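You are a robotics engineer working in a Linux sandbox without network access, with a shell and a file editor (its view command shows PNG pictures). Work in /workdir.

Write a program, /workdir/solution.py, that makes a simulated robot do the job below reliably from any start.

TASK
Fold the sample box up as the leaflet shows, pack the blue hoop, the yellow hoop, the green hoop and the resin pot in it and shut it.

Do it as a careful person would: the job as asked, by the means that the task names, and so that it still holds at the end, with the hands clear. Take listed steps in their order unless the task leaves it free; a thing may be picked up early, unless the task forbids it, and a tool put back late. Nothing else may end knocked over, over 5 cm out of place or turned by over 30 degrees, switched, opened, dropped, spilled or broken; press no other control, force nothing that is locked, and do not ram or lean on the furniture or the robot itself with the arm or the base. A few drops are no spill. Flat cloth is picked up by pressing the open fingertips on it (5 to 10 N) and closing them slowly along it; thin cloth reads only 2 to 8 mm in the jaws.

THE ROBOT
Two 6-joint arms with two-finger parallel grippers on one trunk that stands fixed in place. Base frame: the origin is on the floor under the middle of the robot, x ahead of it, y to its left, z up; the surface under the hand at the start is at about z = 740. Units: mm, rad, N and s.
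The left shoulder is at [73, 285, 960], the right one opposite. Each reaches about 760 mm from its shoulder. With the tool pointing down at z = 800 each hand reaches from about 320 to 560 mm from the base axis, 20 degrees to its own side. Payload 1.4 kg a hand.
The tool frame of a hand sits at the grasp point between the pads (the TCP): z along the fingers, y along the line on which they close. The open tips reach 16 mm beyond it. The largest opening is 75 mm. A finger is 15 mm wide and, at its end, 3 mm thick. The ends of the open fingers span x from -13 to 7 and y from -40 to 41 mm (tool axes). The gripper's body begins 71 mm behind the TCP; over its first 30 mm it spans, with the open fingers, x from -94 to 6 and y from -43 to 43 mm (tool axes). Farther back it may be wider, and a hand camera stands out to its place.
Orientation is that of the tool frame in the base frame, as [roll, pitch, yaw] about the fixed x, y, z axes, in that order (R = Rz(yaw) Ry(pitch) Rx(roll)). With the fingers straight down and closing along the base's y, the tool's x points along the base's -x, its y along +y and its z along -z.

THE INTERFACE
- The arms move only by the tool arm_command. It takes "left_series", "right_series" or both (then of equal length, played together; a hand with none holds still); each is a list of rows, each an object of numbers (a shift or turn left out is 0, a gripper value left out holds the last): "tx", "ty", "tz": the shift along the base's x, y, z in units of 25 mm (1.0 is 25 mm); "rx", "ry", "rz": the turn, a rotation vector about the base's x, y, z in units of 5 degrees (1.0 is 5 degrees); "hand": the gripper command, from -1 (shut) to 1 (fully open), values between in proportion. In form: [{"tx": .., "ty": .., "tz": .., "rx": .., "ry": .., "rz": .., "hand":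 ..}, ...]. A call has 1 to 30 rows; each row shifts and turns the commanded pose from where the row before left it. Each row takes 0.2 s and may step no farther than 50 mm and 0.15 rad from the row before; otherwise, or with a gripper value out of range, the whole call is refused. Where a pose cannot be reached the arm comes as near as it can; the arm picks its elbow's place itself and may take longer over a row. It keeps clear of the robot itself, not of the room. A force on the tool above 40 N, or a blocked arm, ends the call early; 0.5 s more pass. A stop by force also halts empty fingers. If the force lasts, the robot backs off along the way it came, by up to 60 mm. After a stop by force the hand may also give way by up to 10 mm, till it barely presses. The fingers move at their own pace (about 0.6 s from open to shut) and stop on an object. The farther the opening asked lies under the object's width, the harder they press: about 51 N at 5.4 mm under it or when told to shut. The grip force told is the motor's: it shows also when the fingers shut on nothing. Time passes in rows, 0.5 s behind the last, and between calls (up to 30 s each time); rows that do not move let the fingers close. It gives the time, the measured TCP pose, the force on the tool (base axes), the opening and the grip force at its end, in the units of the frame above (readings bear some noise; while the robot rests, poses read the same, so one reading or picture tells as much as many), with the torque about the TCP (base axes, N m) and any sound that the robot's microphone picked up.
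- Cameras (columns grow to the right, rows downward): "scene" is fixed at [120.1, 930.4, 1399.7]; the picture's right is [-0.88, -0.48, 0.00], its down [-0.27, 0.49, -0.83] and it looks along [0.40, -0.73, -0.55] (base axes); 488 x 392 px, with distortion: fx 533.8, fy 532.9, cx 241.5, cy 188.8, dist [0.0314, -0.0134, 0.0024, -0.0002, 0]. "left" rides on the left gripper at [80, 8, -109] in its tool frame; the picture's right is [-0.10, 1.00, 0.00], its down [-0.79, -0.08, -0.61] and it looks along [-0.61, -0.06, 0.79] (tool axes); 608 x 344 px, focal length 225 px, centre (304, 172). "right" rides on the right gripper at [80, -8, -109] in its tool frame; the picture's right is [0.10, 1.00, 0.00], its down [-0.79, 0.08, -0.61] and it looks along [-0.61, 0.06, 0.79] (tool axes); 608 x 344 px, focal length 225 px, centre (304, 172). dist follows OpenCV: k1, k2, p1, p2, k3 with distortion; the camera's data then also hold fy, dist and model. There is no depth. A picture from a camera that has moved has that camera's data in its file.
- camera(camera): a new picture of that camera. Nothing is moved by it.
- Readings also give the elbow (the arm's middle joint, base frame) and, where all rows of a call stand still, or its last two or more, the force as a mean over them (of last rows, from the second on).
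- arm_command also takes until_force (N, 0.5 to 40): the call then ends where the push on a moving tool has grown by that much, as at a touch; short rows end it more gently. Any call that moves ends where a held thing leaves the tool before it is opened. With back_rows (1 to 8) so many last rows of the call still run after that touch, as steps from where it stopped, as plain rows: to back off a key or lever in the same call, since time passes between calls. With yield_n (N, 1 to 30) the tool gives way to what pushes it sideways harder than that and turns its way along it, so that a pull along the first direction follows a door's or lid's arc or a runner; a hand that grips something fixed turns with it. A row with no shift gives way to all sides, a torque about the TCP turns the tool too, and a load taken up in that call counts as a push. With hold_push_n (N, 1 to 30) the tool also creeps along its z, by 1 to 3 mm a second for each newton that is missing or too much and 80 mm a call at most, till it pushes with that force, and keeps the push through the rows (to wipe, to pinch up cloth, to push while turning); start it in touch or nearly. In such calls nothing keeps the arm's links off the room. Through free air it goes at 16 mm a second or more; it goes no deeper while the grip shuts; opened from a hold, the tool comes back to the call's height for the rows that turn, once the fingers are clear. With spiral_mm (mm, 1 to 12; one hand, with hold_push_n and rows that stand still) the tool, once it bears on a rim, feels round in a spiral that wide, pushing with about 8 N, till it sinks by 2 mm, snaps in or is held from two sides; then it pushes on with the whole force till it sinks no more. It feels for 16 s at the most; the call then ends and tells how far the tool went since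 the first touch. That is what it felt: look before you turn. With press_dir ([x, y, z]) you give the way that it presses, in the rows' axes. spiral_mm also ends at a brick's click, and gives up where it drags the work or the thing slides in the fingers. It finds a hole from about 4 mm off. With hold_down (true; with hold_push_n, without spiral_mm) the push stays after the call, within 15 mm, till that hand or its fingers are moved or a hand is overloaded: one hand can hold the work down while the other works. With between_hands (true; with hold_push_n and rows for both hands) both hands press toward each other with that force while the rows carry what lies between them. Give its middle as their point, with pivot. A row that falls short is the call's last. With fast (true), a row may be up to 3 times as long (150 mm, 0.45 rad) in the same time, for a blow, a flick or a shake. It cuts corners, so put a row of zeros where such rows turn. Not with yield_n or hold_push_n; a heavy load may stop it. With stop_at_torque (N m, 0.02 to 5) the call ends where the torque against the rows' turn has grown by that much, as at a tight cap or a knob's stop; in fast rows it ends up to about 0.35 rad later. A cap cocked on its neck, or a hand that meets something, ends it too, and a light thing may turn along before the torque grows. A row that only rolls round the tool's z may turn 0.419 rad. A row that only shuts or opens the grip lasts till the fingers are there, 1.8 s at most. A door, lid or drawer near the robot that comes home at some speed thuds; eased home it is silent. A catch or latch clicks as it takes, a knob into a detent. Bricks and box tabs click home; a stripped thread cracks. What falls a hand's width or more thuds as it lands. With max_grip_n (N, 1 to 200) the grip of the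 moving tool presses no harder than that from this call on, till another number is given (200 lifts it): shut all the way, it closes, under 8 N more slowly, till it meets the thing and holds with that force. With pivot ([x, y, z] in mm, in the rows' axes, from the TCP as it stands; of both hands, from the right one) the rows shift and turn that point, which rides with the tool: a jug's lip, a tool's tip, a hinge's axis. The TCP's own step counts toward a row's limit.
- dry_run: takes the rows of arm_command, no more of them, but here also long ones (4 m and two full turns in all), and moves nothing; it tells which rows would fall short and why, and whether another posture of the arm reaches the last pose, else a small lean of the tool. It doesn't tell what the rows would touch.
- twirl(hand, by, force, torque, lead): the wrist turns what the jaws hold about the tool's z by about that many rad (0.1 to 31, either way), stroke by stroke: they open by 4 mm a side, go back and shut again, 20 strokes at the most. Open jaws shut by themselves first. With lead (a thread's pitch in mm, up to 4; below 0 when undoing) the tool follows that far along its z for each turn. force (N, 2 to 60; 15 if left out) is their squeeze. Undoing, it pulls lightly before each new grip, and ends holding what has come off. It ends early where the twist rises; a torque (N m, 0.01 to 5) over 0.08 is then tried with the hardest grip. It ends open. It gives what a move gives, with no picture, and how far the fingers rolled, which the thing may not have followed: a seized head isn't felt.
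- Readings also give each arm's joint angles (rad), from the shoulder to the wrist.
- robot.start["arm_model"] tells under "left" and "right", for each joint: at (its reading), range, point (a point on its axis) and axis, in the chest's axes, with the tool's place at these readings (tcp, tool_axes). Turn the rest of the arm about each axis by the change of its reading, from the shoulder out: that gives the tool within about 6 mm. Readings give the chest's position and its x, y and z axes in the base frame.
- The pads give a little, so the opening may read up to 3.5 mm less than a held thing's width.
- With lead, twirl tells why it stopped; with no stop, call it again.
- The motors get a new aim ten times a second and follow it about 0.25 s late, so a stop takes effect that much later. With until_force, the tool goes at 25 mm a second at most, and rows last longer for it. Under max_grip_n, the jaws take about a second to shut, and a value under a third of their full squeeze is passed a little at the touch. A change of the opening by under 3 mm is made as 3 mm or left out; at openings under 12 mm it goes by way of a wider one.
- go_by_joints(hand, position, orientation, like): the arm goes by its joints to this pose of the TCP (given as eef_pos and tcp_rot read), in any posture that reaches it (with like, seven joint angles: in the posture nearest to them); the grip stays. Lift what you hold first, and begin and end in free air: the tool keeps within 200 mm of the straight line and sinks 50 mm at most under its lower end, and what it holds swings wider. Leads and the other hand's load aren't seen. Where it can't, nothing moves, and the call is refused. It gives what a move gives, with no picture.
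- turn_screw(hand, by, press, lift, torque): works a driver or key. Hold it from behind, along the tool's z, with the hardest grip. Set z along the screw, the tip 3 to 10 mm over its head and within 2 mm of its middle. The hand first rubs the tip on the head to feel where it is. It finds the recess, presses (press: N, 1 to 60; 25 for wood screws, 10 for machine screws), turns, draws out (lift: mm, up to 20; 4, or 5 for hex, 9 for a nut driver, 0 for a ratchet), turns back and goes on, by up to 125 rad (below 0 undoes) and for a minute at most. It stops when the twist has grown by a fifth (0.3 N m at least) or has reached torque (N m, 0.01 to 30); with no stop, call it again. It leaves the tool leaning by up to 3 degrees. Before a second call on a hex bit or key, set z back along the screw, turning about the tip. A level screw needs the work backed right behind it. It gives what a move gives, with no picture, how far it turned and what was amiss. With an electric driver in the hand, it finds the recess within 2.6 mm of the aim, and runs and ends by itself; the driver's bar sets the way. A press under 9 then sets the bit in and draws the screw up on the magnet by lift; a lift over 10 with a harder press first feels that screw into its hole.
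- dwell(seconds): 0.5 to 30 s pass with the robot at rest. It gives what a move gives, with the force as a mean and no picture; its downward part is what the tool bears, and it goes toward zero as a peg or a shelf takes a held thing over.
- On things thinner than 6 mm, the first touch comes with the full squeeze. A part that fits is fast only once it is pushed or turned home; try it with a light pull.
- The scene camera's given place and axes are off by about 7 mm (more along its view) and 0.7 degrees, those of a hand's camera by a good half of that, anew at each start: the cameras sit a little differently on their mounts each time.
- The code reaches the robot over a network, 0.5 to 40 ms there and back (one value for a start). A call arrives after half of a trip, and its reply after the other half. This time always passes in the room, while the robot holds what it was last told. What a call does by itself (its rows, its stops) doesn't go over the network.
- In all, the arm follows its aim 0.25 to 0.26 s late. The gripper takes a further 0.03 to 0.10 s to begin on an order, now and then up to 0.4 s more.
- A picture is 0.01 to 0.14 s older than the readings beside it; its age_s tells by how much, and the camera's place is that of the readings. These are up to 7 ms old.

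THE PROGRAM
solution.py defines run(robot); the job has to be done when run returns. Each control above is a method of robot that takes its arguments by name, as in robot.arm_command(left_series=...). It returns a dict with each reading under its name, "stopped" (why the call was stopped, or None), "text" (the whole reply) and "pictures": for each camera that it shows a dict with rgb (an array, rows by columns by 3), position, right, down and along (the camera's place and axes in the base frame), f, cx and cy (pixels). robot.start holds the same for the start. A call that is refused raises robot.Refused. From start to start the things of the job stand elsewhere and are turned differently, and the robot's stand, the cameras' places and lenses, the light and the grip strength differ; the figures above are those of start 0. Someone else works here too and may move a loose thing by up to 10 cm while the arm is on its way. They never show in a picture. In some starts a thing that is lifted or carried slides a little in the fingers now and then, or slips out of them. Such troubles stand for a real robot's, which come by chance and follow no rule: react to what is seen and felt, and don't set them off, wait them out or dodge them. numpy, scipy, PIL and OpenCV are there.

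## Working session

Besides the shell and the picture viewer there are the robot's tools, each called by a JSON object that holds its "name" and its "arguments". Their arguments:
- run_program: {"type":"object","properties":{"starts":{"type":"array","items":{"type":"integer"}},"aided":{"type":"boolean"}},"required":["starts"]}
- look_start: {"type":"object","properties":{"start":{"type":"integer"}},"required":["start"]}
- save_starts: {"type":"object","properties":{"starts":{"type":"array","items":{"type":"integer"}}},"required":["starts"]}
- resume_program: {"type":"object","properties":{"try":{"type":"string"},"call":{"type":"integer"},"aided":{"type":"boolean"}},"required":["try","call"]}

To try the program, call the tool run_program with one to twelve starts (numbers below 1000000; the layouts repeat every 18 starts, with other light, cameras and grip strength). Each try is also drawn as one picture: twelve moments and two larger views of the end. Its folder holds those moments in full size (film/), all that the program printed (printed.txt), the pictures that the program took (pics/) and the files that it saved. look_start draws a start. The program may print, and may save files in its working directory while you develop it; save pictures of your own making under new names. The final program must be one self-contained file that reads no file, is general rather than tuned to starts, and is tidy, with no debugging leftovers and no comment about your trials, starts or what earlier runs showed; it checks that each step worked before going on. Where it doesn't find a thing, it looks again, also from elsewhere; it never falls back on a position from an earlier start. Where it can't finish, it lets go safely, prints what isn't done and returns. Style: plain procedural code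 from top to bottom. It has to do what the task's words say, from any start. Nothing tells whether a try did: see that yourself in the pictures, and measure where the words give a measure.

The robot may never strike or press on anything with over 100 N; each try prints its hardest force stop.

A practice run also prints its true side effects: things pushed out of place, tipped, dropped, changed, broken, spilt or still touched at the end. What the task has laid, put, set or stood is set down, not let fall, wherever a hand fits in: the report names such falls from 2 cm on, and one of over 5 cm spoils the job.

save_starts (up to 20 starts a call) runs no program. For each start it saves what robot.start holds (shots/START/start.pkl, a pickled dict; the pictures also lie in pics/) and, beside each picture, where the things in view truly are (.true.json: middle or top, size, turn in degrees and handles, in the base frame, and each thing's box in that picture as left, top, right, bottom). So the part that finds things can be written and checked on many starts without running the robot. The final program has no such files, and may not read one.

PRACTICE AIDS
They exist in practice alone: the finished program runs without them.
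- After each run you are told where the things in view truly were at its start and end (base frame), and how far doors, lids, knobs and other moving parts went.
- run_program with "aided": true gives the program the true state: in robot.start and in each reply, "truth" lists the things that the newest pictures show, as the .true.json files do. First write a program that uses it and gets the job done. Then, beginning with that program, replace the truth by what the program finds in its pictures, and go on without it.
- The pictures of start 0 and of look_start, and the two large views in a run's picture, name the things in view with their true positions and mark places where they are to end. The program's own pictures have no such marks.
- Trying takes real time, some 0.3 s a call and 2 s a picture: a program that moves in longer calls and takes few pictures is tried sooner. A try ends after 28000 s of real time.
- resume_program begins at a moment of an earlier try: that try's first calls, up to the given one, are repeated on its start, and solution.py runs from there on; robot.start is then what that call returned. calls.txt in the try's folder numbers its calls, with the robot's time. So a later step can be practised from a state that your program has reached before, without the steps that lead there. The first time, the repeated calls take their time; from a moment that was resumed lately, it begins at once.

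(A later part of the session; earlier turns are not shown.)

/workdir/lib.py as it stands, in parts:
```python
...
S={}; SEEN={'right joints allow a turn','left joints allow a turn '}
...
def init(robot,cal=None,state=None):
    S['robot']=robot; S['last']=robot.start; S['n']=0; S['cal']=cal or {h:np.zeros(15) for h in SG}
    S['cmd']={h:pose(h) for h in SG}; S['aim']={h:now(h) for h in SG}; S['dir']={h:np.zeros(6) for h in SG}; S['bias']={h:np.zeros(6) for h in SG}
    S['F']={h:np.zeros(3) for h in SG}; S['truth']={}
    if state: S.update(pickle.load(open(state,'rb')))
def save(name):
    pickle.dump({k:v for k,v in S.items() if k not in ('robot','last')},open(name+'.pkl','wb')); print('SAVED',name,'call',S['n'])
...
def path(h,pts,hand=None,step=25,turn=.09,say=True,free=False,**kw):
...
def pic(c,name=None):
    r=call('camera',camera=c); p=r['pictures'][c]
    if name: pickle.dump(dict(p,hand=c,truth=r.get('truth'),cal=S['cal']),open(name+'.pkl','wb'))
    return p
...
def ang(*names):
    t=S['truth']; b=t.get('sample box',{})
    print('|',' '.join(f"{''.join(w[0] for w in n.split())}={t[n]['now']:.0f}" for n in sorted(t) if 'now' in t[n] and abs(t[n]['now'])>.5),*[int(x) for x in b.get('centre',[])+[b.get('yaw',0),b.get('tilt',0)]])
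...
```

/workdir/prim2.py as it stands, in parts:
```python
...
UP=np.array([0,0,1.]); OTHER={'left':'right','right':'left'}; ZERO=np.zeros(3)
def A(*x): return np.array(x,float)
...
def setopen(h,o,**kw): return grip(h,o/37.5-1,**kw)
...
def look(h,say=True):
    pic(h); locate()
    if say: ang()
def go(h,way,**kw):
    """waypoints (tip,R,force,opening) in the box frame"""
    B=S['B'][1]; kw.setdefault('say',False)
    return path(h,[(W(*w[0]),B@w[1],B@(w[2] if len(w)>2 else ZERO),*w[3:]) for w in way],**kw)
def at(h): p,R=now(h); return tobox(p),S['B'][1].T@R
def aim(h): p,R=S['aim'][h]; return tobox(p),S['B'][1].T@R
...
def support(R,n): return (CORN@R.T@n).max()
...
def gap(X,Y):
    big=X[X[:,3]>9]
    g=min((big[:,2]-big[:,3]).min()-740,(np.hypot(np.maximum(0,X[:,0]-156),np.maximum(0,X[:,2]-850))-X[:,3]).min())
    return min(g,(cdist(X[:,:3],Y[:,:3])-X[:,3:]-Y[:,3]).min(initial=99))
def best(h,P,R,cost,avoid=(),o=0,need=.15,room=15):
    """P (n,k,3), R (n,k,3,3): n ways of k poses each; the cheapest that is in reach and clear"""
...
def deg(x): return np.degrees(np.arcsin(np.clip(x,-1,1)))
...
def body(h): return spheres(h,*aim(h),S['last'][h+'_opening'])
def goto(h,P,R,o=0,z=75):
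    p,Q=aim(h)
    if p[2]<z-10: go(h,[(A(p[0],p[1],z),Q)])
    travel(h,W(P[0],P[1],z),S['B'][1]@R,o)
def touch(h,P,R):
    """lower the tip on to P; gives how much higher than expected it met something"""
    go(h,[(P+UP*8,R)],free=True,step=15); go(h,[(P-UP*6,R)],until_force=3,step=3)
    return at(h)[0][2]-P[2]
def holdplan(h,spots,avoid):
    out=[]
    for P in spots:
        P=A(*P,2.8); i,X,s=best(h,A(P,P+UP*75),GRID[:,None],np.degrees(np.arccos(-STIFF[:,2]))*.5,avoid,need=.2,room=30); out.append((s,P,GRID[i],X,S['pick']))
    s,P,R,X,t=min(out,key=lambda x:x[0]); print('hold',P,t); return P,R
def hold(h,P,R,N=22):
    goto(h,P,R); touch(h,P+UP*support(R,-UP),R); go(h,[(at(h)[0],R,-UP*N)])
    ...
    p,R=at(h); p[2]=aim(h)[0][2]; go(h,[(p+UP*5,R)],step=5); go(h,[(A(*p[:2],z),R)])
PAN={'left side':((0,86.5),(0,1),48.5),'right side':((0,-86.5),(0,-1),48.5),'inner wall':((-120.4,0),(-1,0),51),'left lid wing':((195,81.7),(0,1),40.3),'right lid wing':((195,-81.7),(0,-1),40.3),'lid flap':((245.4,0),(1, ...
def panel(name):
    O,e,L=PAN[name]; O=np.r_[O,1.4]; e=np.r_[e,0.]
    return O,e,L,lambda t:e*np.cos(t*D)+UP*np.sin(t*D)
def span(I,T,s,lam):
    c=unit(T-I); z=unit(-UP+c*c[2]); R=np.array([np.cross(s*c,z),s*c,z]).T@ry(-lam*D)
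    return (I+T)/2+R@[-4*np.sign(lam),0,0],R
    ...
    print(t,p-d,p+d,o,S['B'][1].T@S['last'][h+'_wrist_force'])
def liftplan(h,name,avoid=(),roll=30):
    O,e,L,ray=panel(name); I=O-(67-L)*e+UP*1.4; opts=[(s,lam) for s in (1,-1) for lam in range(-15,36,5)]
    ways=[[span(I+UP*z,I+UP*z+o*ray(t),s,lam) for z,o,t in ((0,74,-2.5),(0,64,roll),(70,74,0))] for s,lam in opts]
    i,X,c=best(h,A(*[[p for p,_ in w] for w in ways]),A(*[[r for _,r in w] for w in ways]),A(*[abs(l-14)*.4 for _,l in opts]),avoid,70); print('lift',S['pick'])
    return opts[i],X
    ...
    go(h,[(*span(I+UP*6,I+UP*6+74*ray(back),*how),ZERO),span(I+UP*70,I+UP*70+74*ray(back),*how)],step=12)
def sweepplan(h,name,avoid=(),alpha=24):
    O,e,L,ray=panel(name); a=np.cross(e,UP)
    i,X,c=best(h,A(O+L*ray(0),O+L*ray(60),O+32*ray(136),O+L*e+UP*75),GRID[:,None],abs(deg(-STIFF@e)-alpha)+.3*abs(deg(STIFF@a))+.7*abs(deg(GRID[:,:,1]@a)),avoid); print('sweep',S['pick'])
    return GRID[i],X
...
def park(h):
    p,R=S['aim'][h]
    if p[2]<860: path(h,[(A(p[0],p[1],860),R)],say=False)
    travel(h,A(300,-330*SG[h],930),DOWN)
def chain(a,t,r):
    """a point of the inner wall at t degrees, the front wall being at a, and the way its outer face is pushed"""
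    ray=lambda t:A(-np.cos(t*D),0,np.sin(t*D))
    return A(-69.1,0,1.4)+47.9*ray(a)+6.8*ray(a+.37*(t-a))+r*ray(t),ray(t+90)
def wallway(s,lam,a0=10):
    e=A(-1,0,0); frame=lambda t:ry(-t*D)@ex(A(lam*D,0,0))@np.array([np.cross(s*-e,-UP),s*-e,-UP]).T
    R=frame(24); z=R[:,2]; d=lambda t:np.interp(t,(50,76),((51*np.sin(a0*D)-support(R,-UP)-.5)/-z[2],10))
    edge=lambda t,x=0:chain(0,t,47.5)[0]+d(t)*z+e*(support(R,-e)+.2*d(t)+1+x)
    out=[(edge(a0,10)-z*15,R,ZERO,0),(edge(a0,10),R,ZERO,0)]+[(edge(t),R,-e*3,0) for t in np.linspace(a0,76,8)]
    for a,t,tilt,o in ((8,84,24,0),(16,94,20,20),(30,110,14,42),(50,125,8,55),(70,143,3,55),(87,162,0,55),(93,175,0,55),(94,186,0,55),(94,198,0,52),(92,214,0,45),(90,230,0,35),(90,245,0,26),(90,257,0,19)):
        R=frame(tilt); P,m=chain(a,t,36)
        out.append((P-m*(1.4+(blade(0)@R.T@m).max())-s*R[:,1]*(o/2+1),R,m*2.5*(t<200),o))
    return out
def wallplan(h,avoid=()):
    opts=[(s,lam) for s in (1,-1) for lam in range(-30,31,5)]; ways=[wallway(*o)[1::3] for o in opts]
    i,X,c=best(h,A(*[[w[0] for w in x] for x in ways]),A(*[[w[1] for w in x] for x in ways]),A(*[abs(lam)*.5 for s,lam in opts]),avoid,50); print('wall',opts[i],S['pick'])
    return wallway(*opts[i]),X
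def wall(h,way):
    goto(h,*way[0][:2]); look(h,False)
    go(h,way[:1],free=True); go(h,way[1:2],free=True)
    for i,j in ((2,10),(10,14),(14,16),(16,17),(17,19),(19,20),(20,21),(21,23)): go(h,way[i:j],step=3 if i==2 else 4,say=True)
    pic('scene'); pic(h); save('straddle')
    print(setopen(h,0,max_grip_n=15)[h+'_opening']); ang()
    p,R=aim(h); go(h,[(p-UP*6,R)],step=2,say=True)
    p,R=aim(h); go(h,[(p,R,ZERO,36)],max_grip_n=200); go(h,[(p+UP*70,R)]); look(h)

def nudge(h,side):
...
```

{"name": "resume_program", "arguments": {"try": "041_start0", "call": 283, "aided": true}}

```text
start 0: the program ran to its end; ended at 542 s after 10 calls; force stops 0; side effects: sample box is still touched; picture: runs/042_start0/film.png
truly, at the start (base frame, mm): sample box middle [375.0, 17.0, 741.0], turned -80.0 degrees; blue hoop middle [428.0, -212.0, 758.0], turned 169.0 degrees; sample box inside top [377.0, 17.0, 743.0], turned -80.0 degrees; yellow hoop middle [350.0, -197.0, 758.0], turned 169.0 degrees; green hoop middle [413.0, -295.0, 758.0], turned 169.0 degrees; resin pot middle [334.0, -280.0, 759.0], turned 169.0 degrees; sample box front wall middle [283.0, 1.0, 741.0], turned to -0.0 degrees (shut 90.0, open 0.0); sample box wall top middle [256.0, -3.0, 741.0], turned to -0.0 degrees (shut 90.0, open 0.0); sample box inner wall middle [230.0, -8.0, 741.0], turned to -0.0 degrees (shut 90.0, open 0.0); sample box left front ear middle [263.0, 110.0, 741.0], turned to -0.0 degrees (shut 90.0, open 0.0); sample box right front ear middle [300.0, -108.0, 741.0], turned to -0.0 degrees (shut 90.0, open 0.0); sample board middle [381.0, -246.0, 744.0], turned 169.0 degrees; sample box left side middle [357.0, 126.0, 741.0], turned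 to 0.0 degrees (shut 90.0, open 0.0); sample box right side middle [394.0, -92.0, 741.0], turned to 0.0 degrees (shut 90.0, open 0.0); sample box back wall middle [467.0, 33.0, 741.0], turned to -0.0 degrees (shut 90.0, open 0.0); sample box left back ear middle [448.0, 141.0, 741.0], turned to 0.0 degrees (shut 90.0, open 0.0)
truly, at the end (base frame, mm): sample box middle [379.0, 73.0, 741.0], turned -17.0 degrees; blue hoop middle [428.0, -212.0, 758.0], turned 169.0 degrees; sample box inside top [380.0, 75.0, 743.0], turned -17.0 degrees; yellow hoop middle [350.0, -197.0, 758.0], turned 169.0 degrees; green hoop middle [413.0, -295.0, 758.0], turned 169.0 degrees; resin pot middle [334.0, -280.0, 759.0], turned 169.0 degrees; sample box inner wall middle [356.0, -2.0, 800.0], turned to 36.7 degrees (shut 90.0, open 0.0); sample box left back ear middle [338.0, 156.0, 770.0], turned to 86.0 degrees (shut 90.0, open 0.0); sample box back wall middle [407.0, 162.0, 742.0], turned to 0.0 degrees (shut 90.0, open 0.0); sample box wall top middle [350.0, -21.0, 782.0], turned to 54.5 degrees (shut 90.0, open 0.0); sample box left side middle [293.0, 100.0, 765.0], turned to 80.1 degrees (shut 90.0, open 0.0); sample box front wall middle [354.0, -8.0, 760.0], turned to 51.1 degrees (shut 90.0, open 0.0); sample box right back ear middle [456.0, 119.0, 765.0], turned to 87.4 degrees (shut 90.0, open 0.0); sample box right front ear middle [414.0, -8.0, 766.0], turned to 87.3 degrees (shut 90.0, open 0.0); sample box left front ear middle [300.0, 27.0, 770.0], turned to 86.4 degrees (shut 90.0, open 0.0); sample box right side middle [462.0, 47.0, 766.0], turned to 90.0 degrees (shut 90.0, open 0.0)
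truly, parts that move: sample box front wall turns from 90 (shut) to 0 (open) degrees: -0 at the start, -0.1 to 90.6 on the way, 51.1 at the end; sample box wall top turns from 90 (shut) to 0 (open) degrees: -0 at the start, -0 to 97 on the way, 54.5 at the end; sample box inner wall turns from 90 (shut) to 0 (open) degrees: -0 at the start, -0 to 69.8 on the way, 36.7 at the end; sample box left front ear turns from 90 (shut) to 0 (open) degrees: -0 at the start, -0 to 109.7 on the way, 86.4 at the end; sample box right front ear turns from 90 (shut) to 0 (open) degrees: -0 at the start, -0 to 93.3 on the way, 87.3 at the end; sample box left side turns from 90 (shut) to 0 (open) degrees: 0 at the start, 0 to 91.7 on the way, 80.1 at the end; sample box right side turns from 90 (shut) to 0 (open) degrees: 0 at the start, 0 to 92 on the way, 90 at the end; sample box back wall turns from 90 (shut) to 0 (open) degrees: -0 at the start, -0.1 to 0.8 on the way, 0 at the end
284 r aim [-63.2  -0.   26. ] err [ 2.  -3.  -2.2] F [-1.   1.3 -5.1] o 20.0 11.1  | fw=90 iw=60 lbe=86 lfe=90 ls=90 rbe=87 rfe=90 rs=90 wt=97 379 73 742 -17 0
15 20.0 10.3 | fw=90 iw=61 lbe=86 lfe=90 ls=90 rbe=87 rfe=90 rs=90 wt=97 379 73 742 -17 0
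25 18.8 24.0 | bw=1 fw=89 iw=64 lbe=86 lfe=90 ls=90 rbe=87 rfe=90 rs=90 wt=95 379 73 742 -17 1
35 18.6 29.6 | bw=1 fw=89 iw=66 lbe=86 lfe=90 ls=90 rbe=87 rfe=90 rs=90 wt=94 379 73 742 -17 1
50 18.0 51.4 | bw=1 fw=90 iw=70 lbe=86 lfe=90 ls=89 rbe=87 rfe=90 rs=90 wt=91 379 73 742 -17 1
clock: 540.1
left_eef_pos: [365.9, 125.5, 751.7]
left_tcp_rot: [-3.011, 0.159, -2.91]
left_wrist_force: [0.1, 2.2, 27.6]
left_mean force: [-0.05, 2.92, 27.17]
left_torque: [-0.04, 0.04, 0.0]
left_opening: 0.0
left_grip_force: 34.8
left_joint angles: [0.44, 0.586, 0.0, 2.054, 0.297, 1.567, 0.661]
left_elbow: [210.0, 229.1, 1179.8]
right_eef_pos: [369.5, 8.1, 782.0]
right_tcp_rot: [-3.1, 0.007, 2.845]
right_wrist_force: [-0.8, -1.2, 0.0]
right_mean force: [0.51, -0.91, -0.15]
right_torque: [0.85, -0.28, -0.11]
right_opening: 18.0
right_grip_force: 51.4
right_joint angles: [0.709, 0.937, 0.0, 1.257, 0.981, 1.599, 1.005]
right_elbow: [237.0, -148.0, 1115.9]
right joints allow a turn about the tool's z of: [1.047, -0.349]
chest position: [-0.4, -0.1, 960.2]
chest axes: [[1.0, 0.0, 0.0004], [0.0, 1.0, 0.0001], [-0.0004, -0.0001, 1.0]]
290 r aim [-63.2  -0.   26. ] err [ 1.6 -3.3 -0.1] F [ 2.2 -1.2  0.9] o 36.2 0.6  | fw=88 iw=58 lbe=86 lfe=89 ls=89 rbe=87 rfe=90 rs=90 wt=87 379 73 741 -17 0
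| fw=51 iw=37 lbe=86 lfe=86 ls=80 rbe=87 rfe=87 rs=90 wt=54 379 73 741 -17 0
```

```bash
cd /workdir
python - <<'E'
s=open('prim2.py').read()
a=s.index('def liftplan'); b=s.index('def sweepplan')
new='''def liftplan(h,name,avoid=(),roll=32,X=16):
    O,e,L,ray=panel(name); I=O-X*e+UP*1.4; opts=[(s,lam) for s in (1,-1) for lam in range(-15,36,5)]; wide=X+L+9
    ways=[[span(I+UP*z,I+UP*z+o*ray(t),s,lam) for z,o,t in ((0,wide,-2.5),(0,wide-12,roll),(70,wide,0))] for s,lam in opts]
    i,Y,c=best(h,A(*[[p for p,_ in w] for w in ways]),A(*[[r for _,r in w] for w in ways]),A(*[abs(l-14)*.4 for _,l in opts]),avoid,70); print('lift',S['pick'])
    return opts[i],Y
def lift(h,name,how,roll=32,X=16,cycles=3):
    O,e,L,ray=panel(name); I=O-X*e+UP*1.4; F=-UP*18; wide=X+L+9; t0=-2.8
    at_=lambda o,t,z=0:span(I+UP*z,I+UP*z+o*ray(t),*how)
    goto(h,*at_(wide,t0),wide); look(h,False)
    I[2]+=touch(h,*at_(wide,t0))
    go(h,[(*at_(wide,t0),F)])
    for c in range(cycles):
        d=(0,11,17,20)[c]; gap=lambda t:X*np.cos(t*D)+np.sqrt(L*L-(d+X*np.sin(t*D))**2)
        go(h,[(*at_(gap(0),t0),F)],hand=25/37.5-1,max_grip_n=12); o=setopen(h,25,max_grip_n=12)[h+'_opening']
        chord=lambda t:o+gap(t)-gap(0)
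        r=go(h,[(*at_(chord(t),t),F) for t in np.r_[-2.2,-1.6,-1,0,2,4,np.arange(roll,5,-3.5)[::-1]]],step=4)
        print('lifted',o,r[h+'_opening'],f'want {chord(roll):.1f} roll {deg(at(h)[1][2,1]):.1f}',r['stopped'],end=' '); ang()
        go(h,[(*at_(chord(t),t),F) for t in np.arange(roll,14,-4)],step=4)
        go(h,[(*at_(wide,16),F,wide)]+[(*at_(wide,t),F) for t in (16,8,t0) if c<cycles-1],step=3,max_grip_n=200)
    go(h,[(*at_(wide,16,6),ZERO),at_(wide,16,70)],step=12)
'''
s=s[:a]+new+s[b:]
s=s.replace("'inner wall':((-120.4,0),(-1,0),51)","'inner wall':((-123.8,0),(-1,0),47.5)")
s=s.replace("def wallway(s,lam,a0=10):","def wallway(s,lam,a0=15):").replace("(51*np.sin(a0*D)-support(R,-UP)-.5)/-z[2],10)","(47.5*np.sin(a0*D)-support(R,-UP)-2)/-z[2],10)")
s=s.replace("ray(a+.37*(t-a))","ray(a+.25*(t-a))")
s=s.replace("""    print(setopen(h,0,max_grip_n=15)[h+'_opening']); ang()
    p,R=aim(h); go(h,[(p-UP*6,R)],step=2,say=True)
    p,R=aim(h); go(h,[(p,R,ZERO,36)],max_grip_n=200); go(h,[(p+UP*70,R)]); look(h)
""","""    for g in (8,15,25): print(setopen(h,0,max_grip_n=g)[h+'_opening'],end=' '); ang()
    save('squeezed')
""")
open('prim2.py','w').write(s)
E
cat > solution.py <<'E'
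import sys; sys.path.insert(0,'/workdir')
from prim2 import *
def run(robot):
    init(robot,state='/workdir/runs/040_start0/turned.pkl')
    park('left'); park('right')
    how,X=liftplan('left','inner wall',[body('right')],32,7); lift('left','inner wall',how,32,7); look('left'); save('lifted')
    way,Y=wallplan('right')
    hold('left',*holdplan('left',[(u,v) for v in (-25,0,25) for u in (20,40)],[Y]))
    wall('right',way); pic('scene')
E
```

```text
(no output)
```

{"name": "resume_program", "arguments": {"try": "040_start0", "call": 250, "aided": true}}

```text
start 0: the program ran to its end; ended at 554 s after 47 calls; force stops 0; side effects: sample box is still touched; sample box front is still touched; sample box inner is still touched; picture: runs/043_start0/film.png
truly, at the start (base frame, mm): sample box middle [375.0, 17.0, 741.0], turned -80.0 degrees; blue hoop middle [428.0, -212.0, 758.0], turned 169.0 degrees; sample box inside top [377.0, 17.0, 743.0], turned -80.0 degrees; yellow hoop middle [350.0, -197.0, 758.0], turned 169.0 degrees; green hoop middle [413.0, -295.0, 758.0], turned 169.0 degrees; resin pot middle [334.0, -280.0, 759.0], turned 169.0 degrees; sample box front wall middle [283.0, 1.0, 741.0], turned to -0.0 degrees (shut 90.0, open 0.0); sample box wall top middle [256.0, -3.0, 741.0], turned to -0.0 degrees (shut 90.0, open 0.0); sample box inner wall middle [230.0, -8.0, 741.0], turned to -0.0 degrees (shut 90.0, open 0.0); sample box left front ear middle [263.0, 110.0, 741.0], turned to -0.0 degrees (shut 90.0, open 0.0); sample box right front ear middle [300.0, -108.0, 741.0], turned to -0.0 degrees (shut 90.0, open 0.0); sample board middle [381.0, -246.0, 744.0], turned 169.0 degrees; sample box left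 side middle [357.0, 126.0, 741.0], turned to 0.0 degrees (shut 90.0, open 0.0); sample box right side middle [394.0, -92.0, 741.0], turned to 0.0 degrees (shut 90.0, open 0.0); sample box back wall middle [467.0, 33.0, 741.0], turned to -0.0 degrees (shut 90.0, open 0.0); sample box left back ear middle [448.0, 141.0, 741.0], turned to 0.0 degrees (shut 90.0, open 0.0)
truly, at the end (base frame, mm): sample box middle [375.0, 74.0, 741.0], turned -16.0 degrees; blue hoop middle [428.0, -212.0, 758.0], turned 169.0 degrees; sample box inside top [376.0, 75.0, 743.0], turned -16.0 degrees; yellow hoop middle [350.0, -197.0, 758.0], turned 169.0 degrees; green hoop middle [413.0, -295.0, 758.0], turned 169.0 degrees; resin pot middle [334.0, -280.0, 759.0], turned 169.0 degrees; sample box wall top middle [357.0, 10.0, 792.0], turned to 42.9 degrees (shut 90.0, open 0.0); sample box inner wall middle [359.0, 17.0, 771.0], turned to 124.3 degrees (shut 90.0, open 0.0); sample box front wall middle [356.0, 7.0, 766.0], turned to 90.5 degrees (shut 90.0, open 0.0); sample box left back ear middle [335.0, 155.0, 767.0], turned to 86.2 degrees (shut 90.0, open 0.0); sample box right front ear middle [414.0, -5.0, 767.0], turned to 89.9 degrees (shut 90.0, open 0.0); sample box back wall middle [400.0, 164.0, 741.0], turned to 0.0 degrees (shut 90.0, open 0.0); sample box left front ear middle [301.0, 26.0, 767.0], turned to 89.9 degrees (shut 90.0, open 0.0); sample box left side middle [291.0, 98.0, 766.0], turned to 87.0 degrees (shut 90.0, open 0.0); sample box right back ear middle [452.0, 122.0, 767.0], turned to 87.6 degrees (shut 90.0, open 0.0); sample box right side middle [460.0, 50.0, 766.0], turned to 87.0 degrees (shut 90.0, open 0.0)
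truly, parts that move: sample box front wall turns from 90 (shut) to 0 (open) degrees: -0 at the start, -1.3 to 90.7 on the way, 90.5 at the end; sample box wall top turns from 90 (shut) to 0 (open) degrees: -0 at the start, -0 to 42.9 on the way, 42.9 at the end; sample box inner wall turns from 90 (shut) to 0 (open) degrees: -0 at the start, -0 to 124.3 on the way, 124.3 at the end; sample box left front ear turns from 90 (shut) to 0 (open) degrees: -0 at the start, -0 to 92.2 on the way, 89.9 at the end; sample box right front ear turns from 90 (shut) to 0 (open) degrees: -0 at the start, -0 to 92.4 on the way, 89.9 at the end; sample box left side turns from 90 (shut) to 0 (open) degrees: 0 at the start, 0 to 87 on the way, 87 at the end; sample box right side turns from 90 (shut) to 0 (open) degrees: 0 at the start, 0 to 87 on the way, 87 at the end; sample box back wall turns from 90 (shut) to 0 (open) degrees: -0 at the start, -0.1 to 0.1 on the way, 0 at the end
lift l cost 0 m 0.40 gap 54 z [  2. -15.] cam 89
lifted 51.6 47.8 want 50.4 roll -32.2 None | iw=21 lbe=86 lfe=86 ls=80 rbe=88 rfe=87 rs=87 wt=16 373 66 742 -16 0
lifted 48.2 47.2 want 46.1 roll -32.7 None | iw=30 lbe=86 lfe=86 ls=80 rbe=88 rfe=87 rs=87 wt=15 373 66 742 -16 0
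lifted 47.6 46.2 want 44.9 roll -32.9 None | iw=36 lbe=86 lfe=86 ls=80 rbe=88 rfe=87 rs=87 wt=13 373 65 742 -16 0
| iw=14 lbe=86 lfe=85 ls=80 rbe=88 rfe=87 rs=87 wt=3 375 74 742 -16 0
SAVED lifted call 275
wall (1, 0) r cost 0 m 0.36 gap 59 z [24.  0.] cam 90
hold [40.  25.   2.8] l cost 19 m 0.77 gap 23 z [ -3. -15.] cam 121
284 r aim [-135.7    0.    40.6] err [-5.2 -4.7 -2.2] F [-6.4  1.   3.2] o 0.0 38.8  | iw=52 lbe=86 lfe=85 ls=80 rbe=88 rfe=87 rs=87 wt=17 375 74 741 -16 0
285 r aim [-111.7    0.    71.2] err [-0.6 -5.1 -1.4] F [-3.   0.2  0.7] o 54.8 0.0  | fw=46 iw=66 lbe=86 lfe=85 ls=80 rbe=88 rfe=87 rs=87 wt=16 375 74 741 -16 0
286 r aim [-64.6   0.   68.5] err [-0.8 -4.9 -2.2] F [-2.7  1.4  2.1] o 55.0 0.0  | fw=84 iw=67 lbe=86 lfe=88 ls=80 rbe=88 rfe=89 rs=87 wt=16 375 74 741 -16 0
287 r aim [-56.6   0.   60.1] err [-1.9 -4.3 -1.3] F [-1.7 -0.2  2.6] o 55.0 0.2  | fw=90 iw=72 lbe=86 lfe=92 ls=80 rbe=88 rfe=90 rs=87 wt=17 375 74 741 -16 0
288 r aim [-54.6  -0.   45.6] err [-3.5 -4.3  0.3] F [-1.3 -0.4  7.4] o 51.8 0.0  | fw=91 iw=92 lbe=86 lfe=92 ls=81 rbe=88 rfe=90 rs=87 wt=16 375 74 741 -16 0
289 r aim [-56.3   0.   36.5] err [-0.1 -4.   3.7] F [-1.4 -2.8 13.8] o 44.4 0.0  | fw=91 iw=100 lbe=86 lfe=92 ls=82 rbe=88 rfe=92 rs=86 wt=17 375 74 741 -16 0
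290 r aim [-58.9  -0.   28.7] err [ 5.7 -4.1  5.3] F [-0.9 -0.9 12.3] o 35.4 0.1  | fw=91 iw=104 lbe=86 lfe=91 ls=83 rbe=88 rfe=91 rs=86 wt=20 375 74 741 -16 0
291 r aim [-64.7  -0.   19.8] err [ 5.7 -3.7 12. ] F [-1.8 -0.5 19.3] o 24.0 42.8  | fw=90 iw=116 lbe=86 lfe=90 ls=84 rbe=88 rfe=90 rs=86 wt=22 375 74 741 -16 0
SAVED straddle call 293
21.8 | fw=90 iw=116 lbe=86 lfe=90 ls=85 rbe=88 rfe=90 rs=86 wt=31 375 74 741 -16 0
19.2 | fw=90 iw=118 lbe=86 lfe=90 ls=86 rbe=88 rfe=90 rs=87 wt=36 375 74 741 -16 0
13.2 | fw=90 iw=124 lbe=86 lfe=90 ls=87 rbe=88 rfe=90 rs=87 wt=43 375 74 741 -16 0
SAVED squeezed call 296
```

```bash
cd /workdir; ls; wc -l *.py
```

```text
__pycache__
cal0.pkl
cal14.pkl
dev.py
fits.pkl
half.txt
kin.py
lib.py
offline.py
pics
prim.py
prim2.py
runs
shots
show.py
solution.py
start0
t1.py
t2.py
t3.py
t4.py
t5.py
t6.py
t7.py
t8.py
t9.py
v
   27 dev.py
   33 kin.py
  128 lib.py
    3 offline.py
   85 prim.py
  230 prim2.py
    8 show.py
    9 solution.py
   15 t1.py
   20 t2.py
   62 t3.py
   38 t4.py
   23 t5.py
   26 t6.py
   21 t7.py
   12 t8.py
   37 t9.py
  777 total
```

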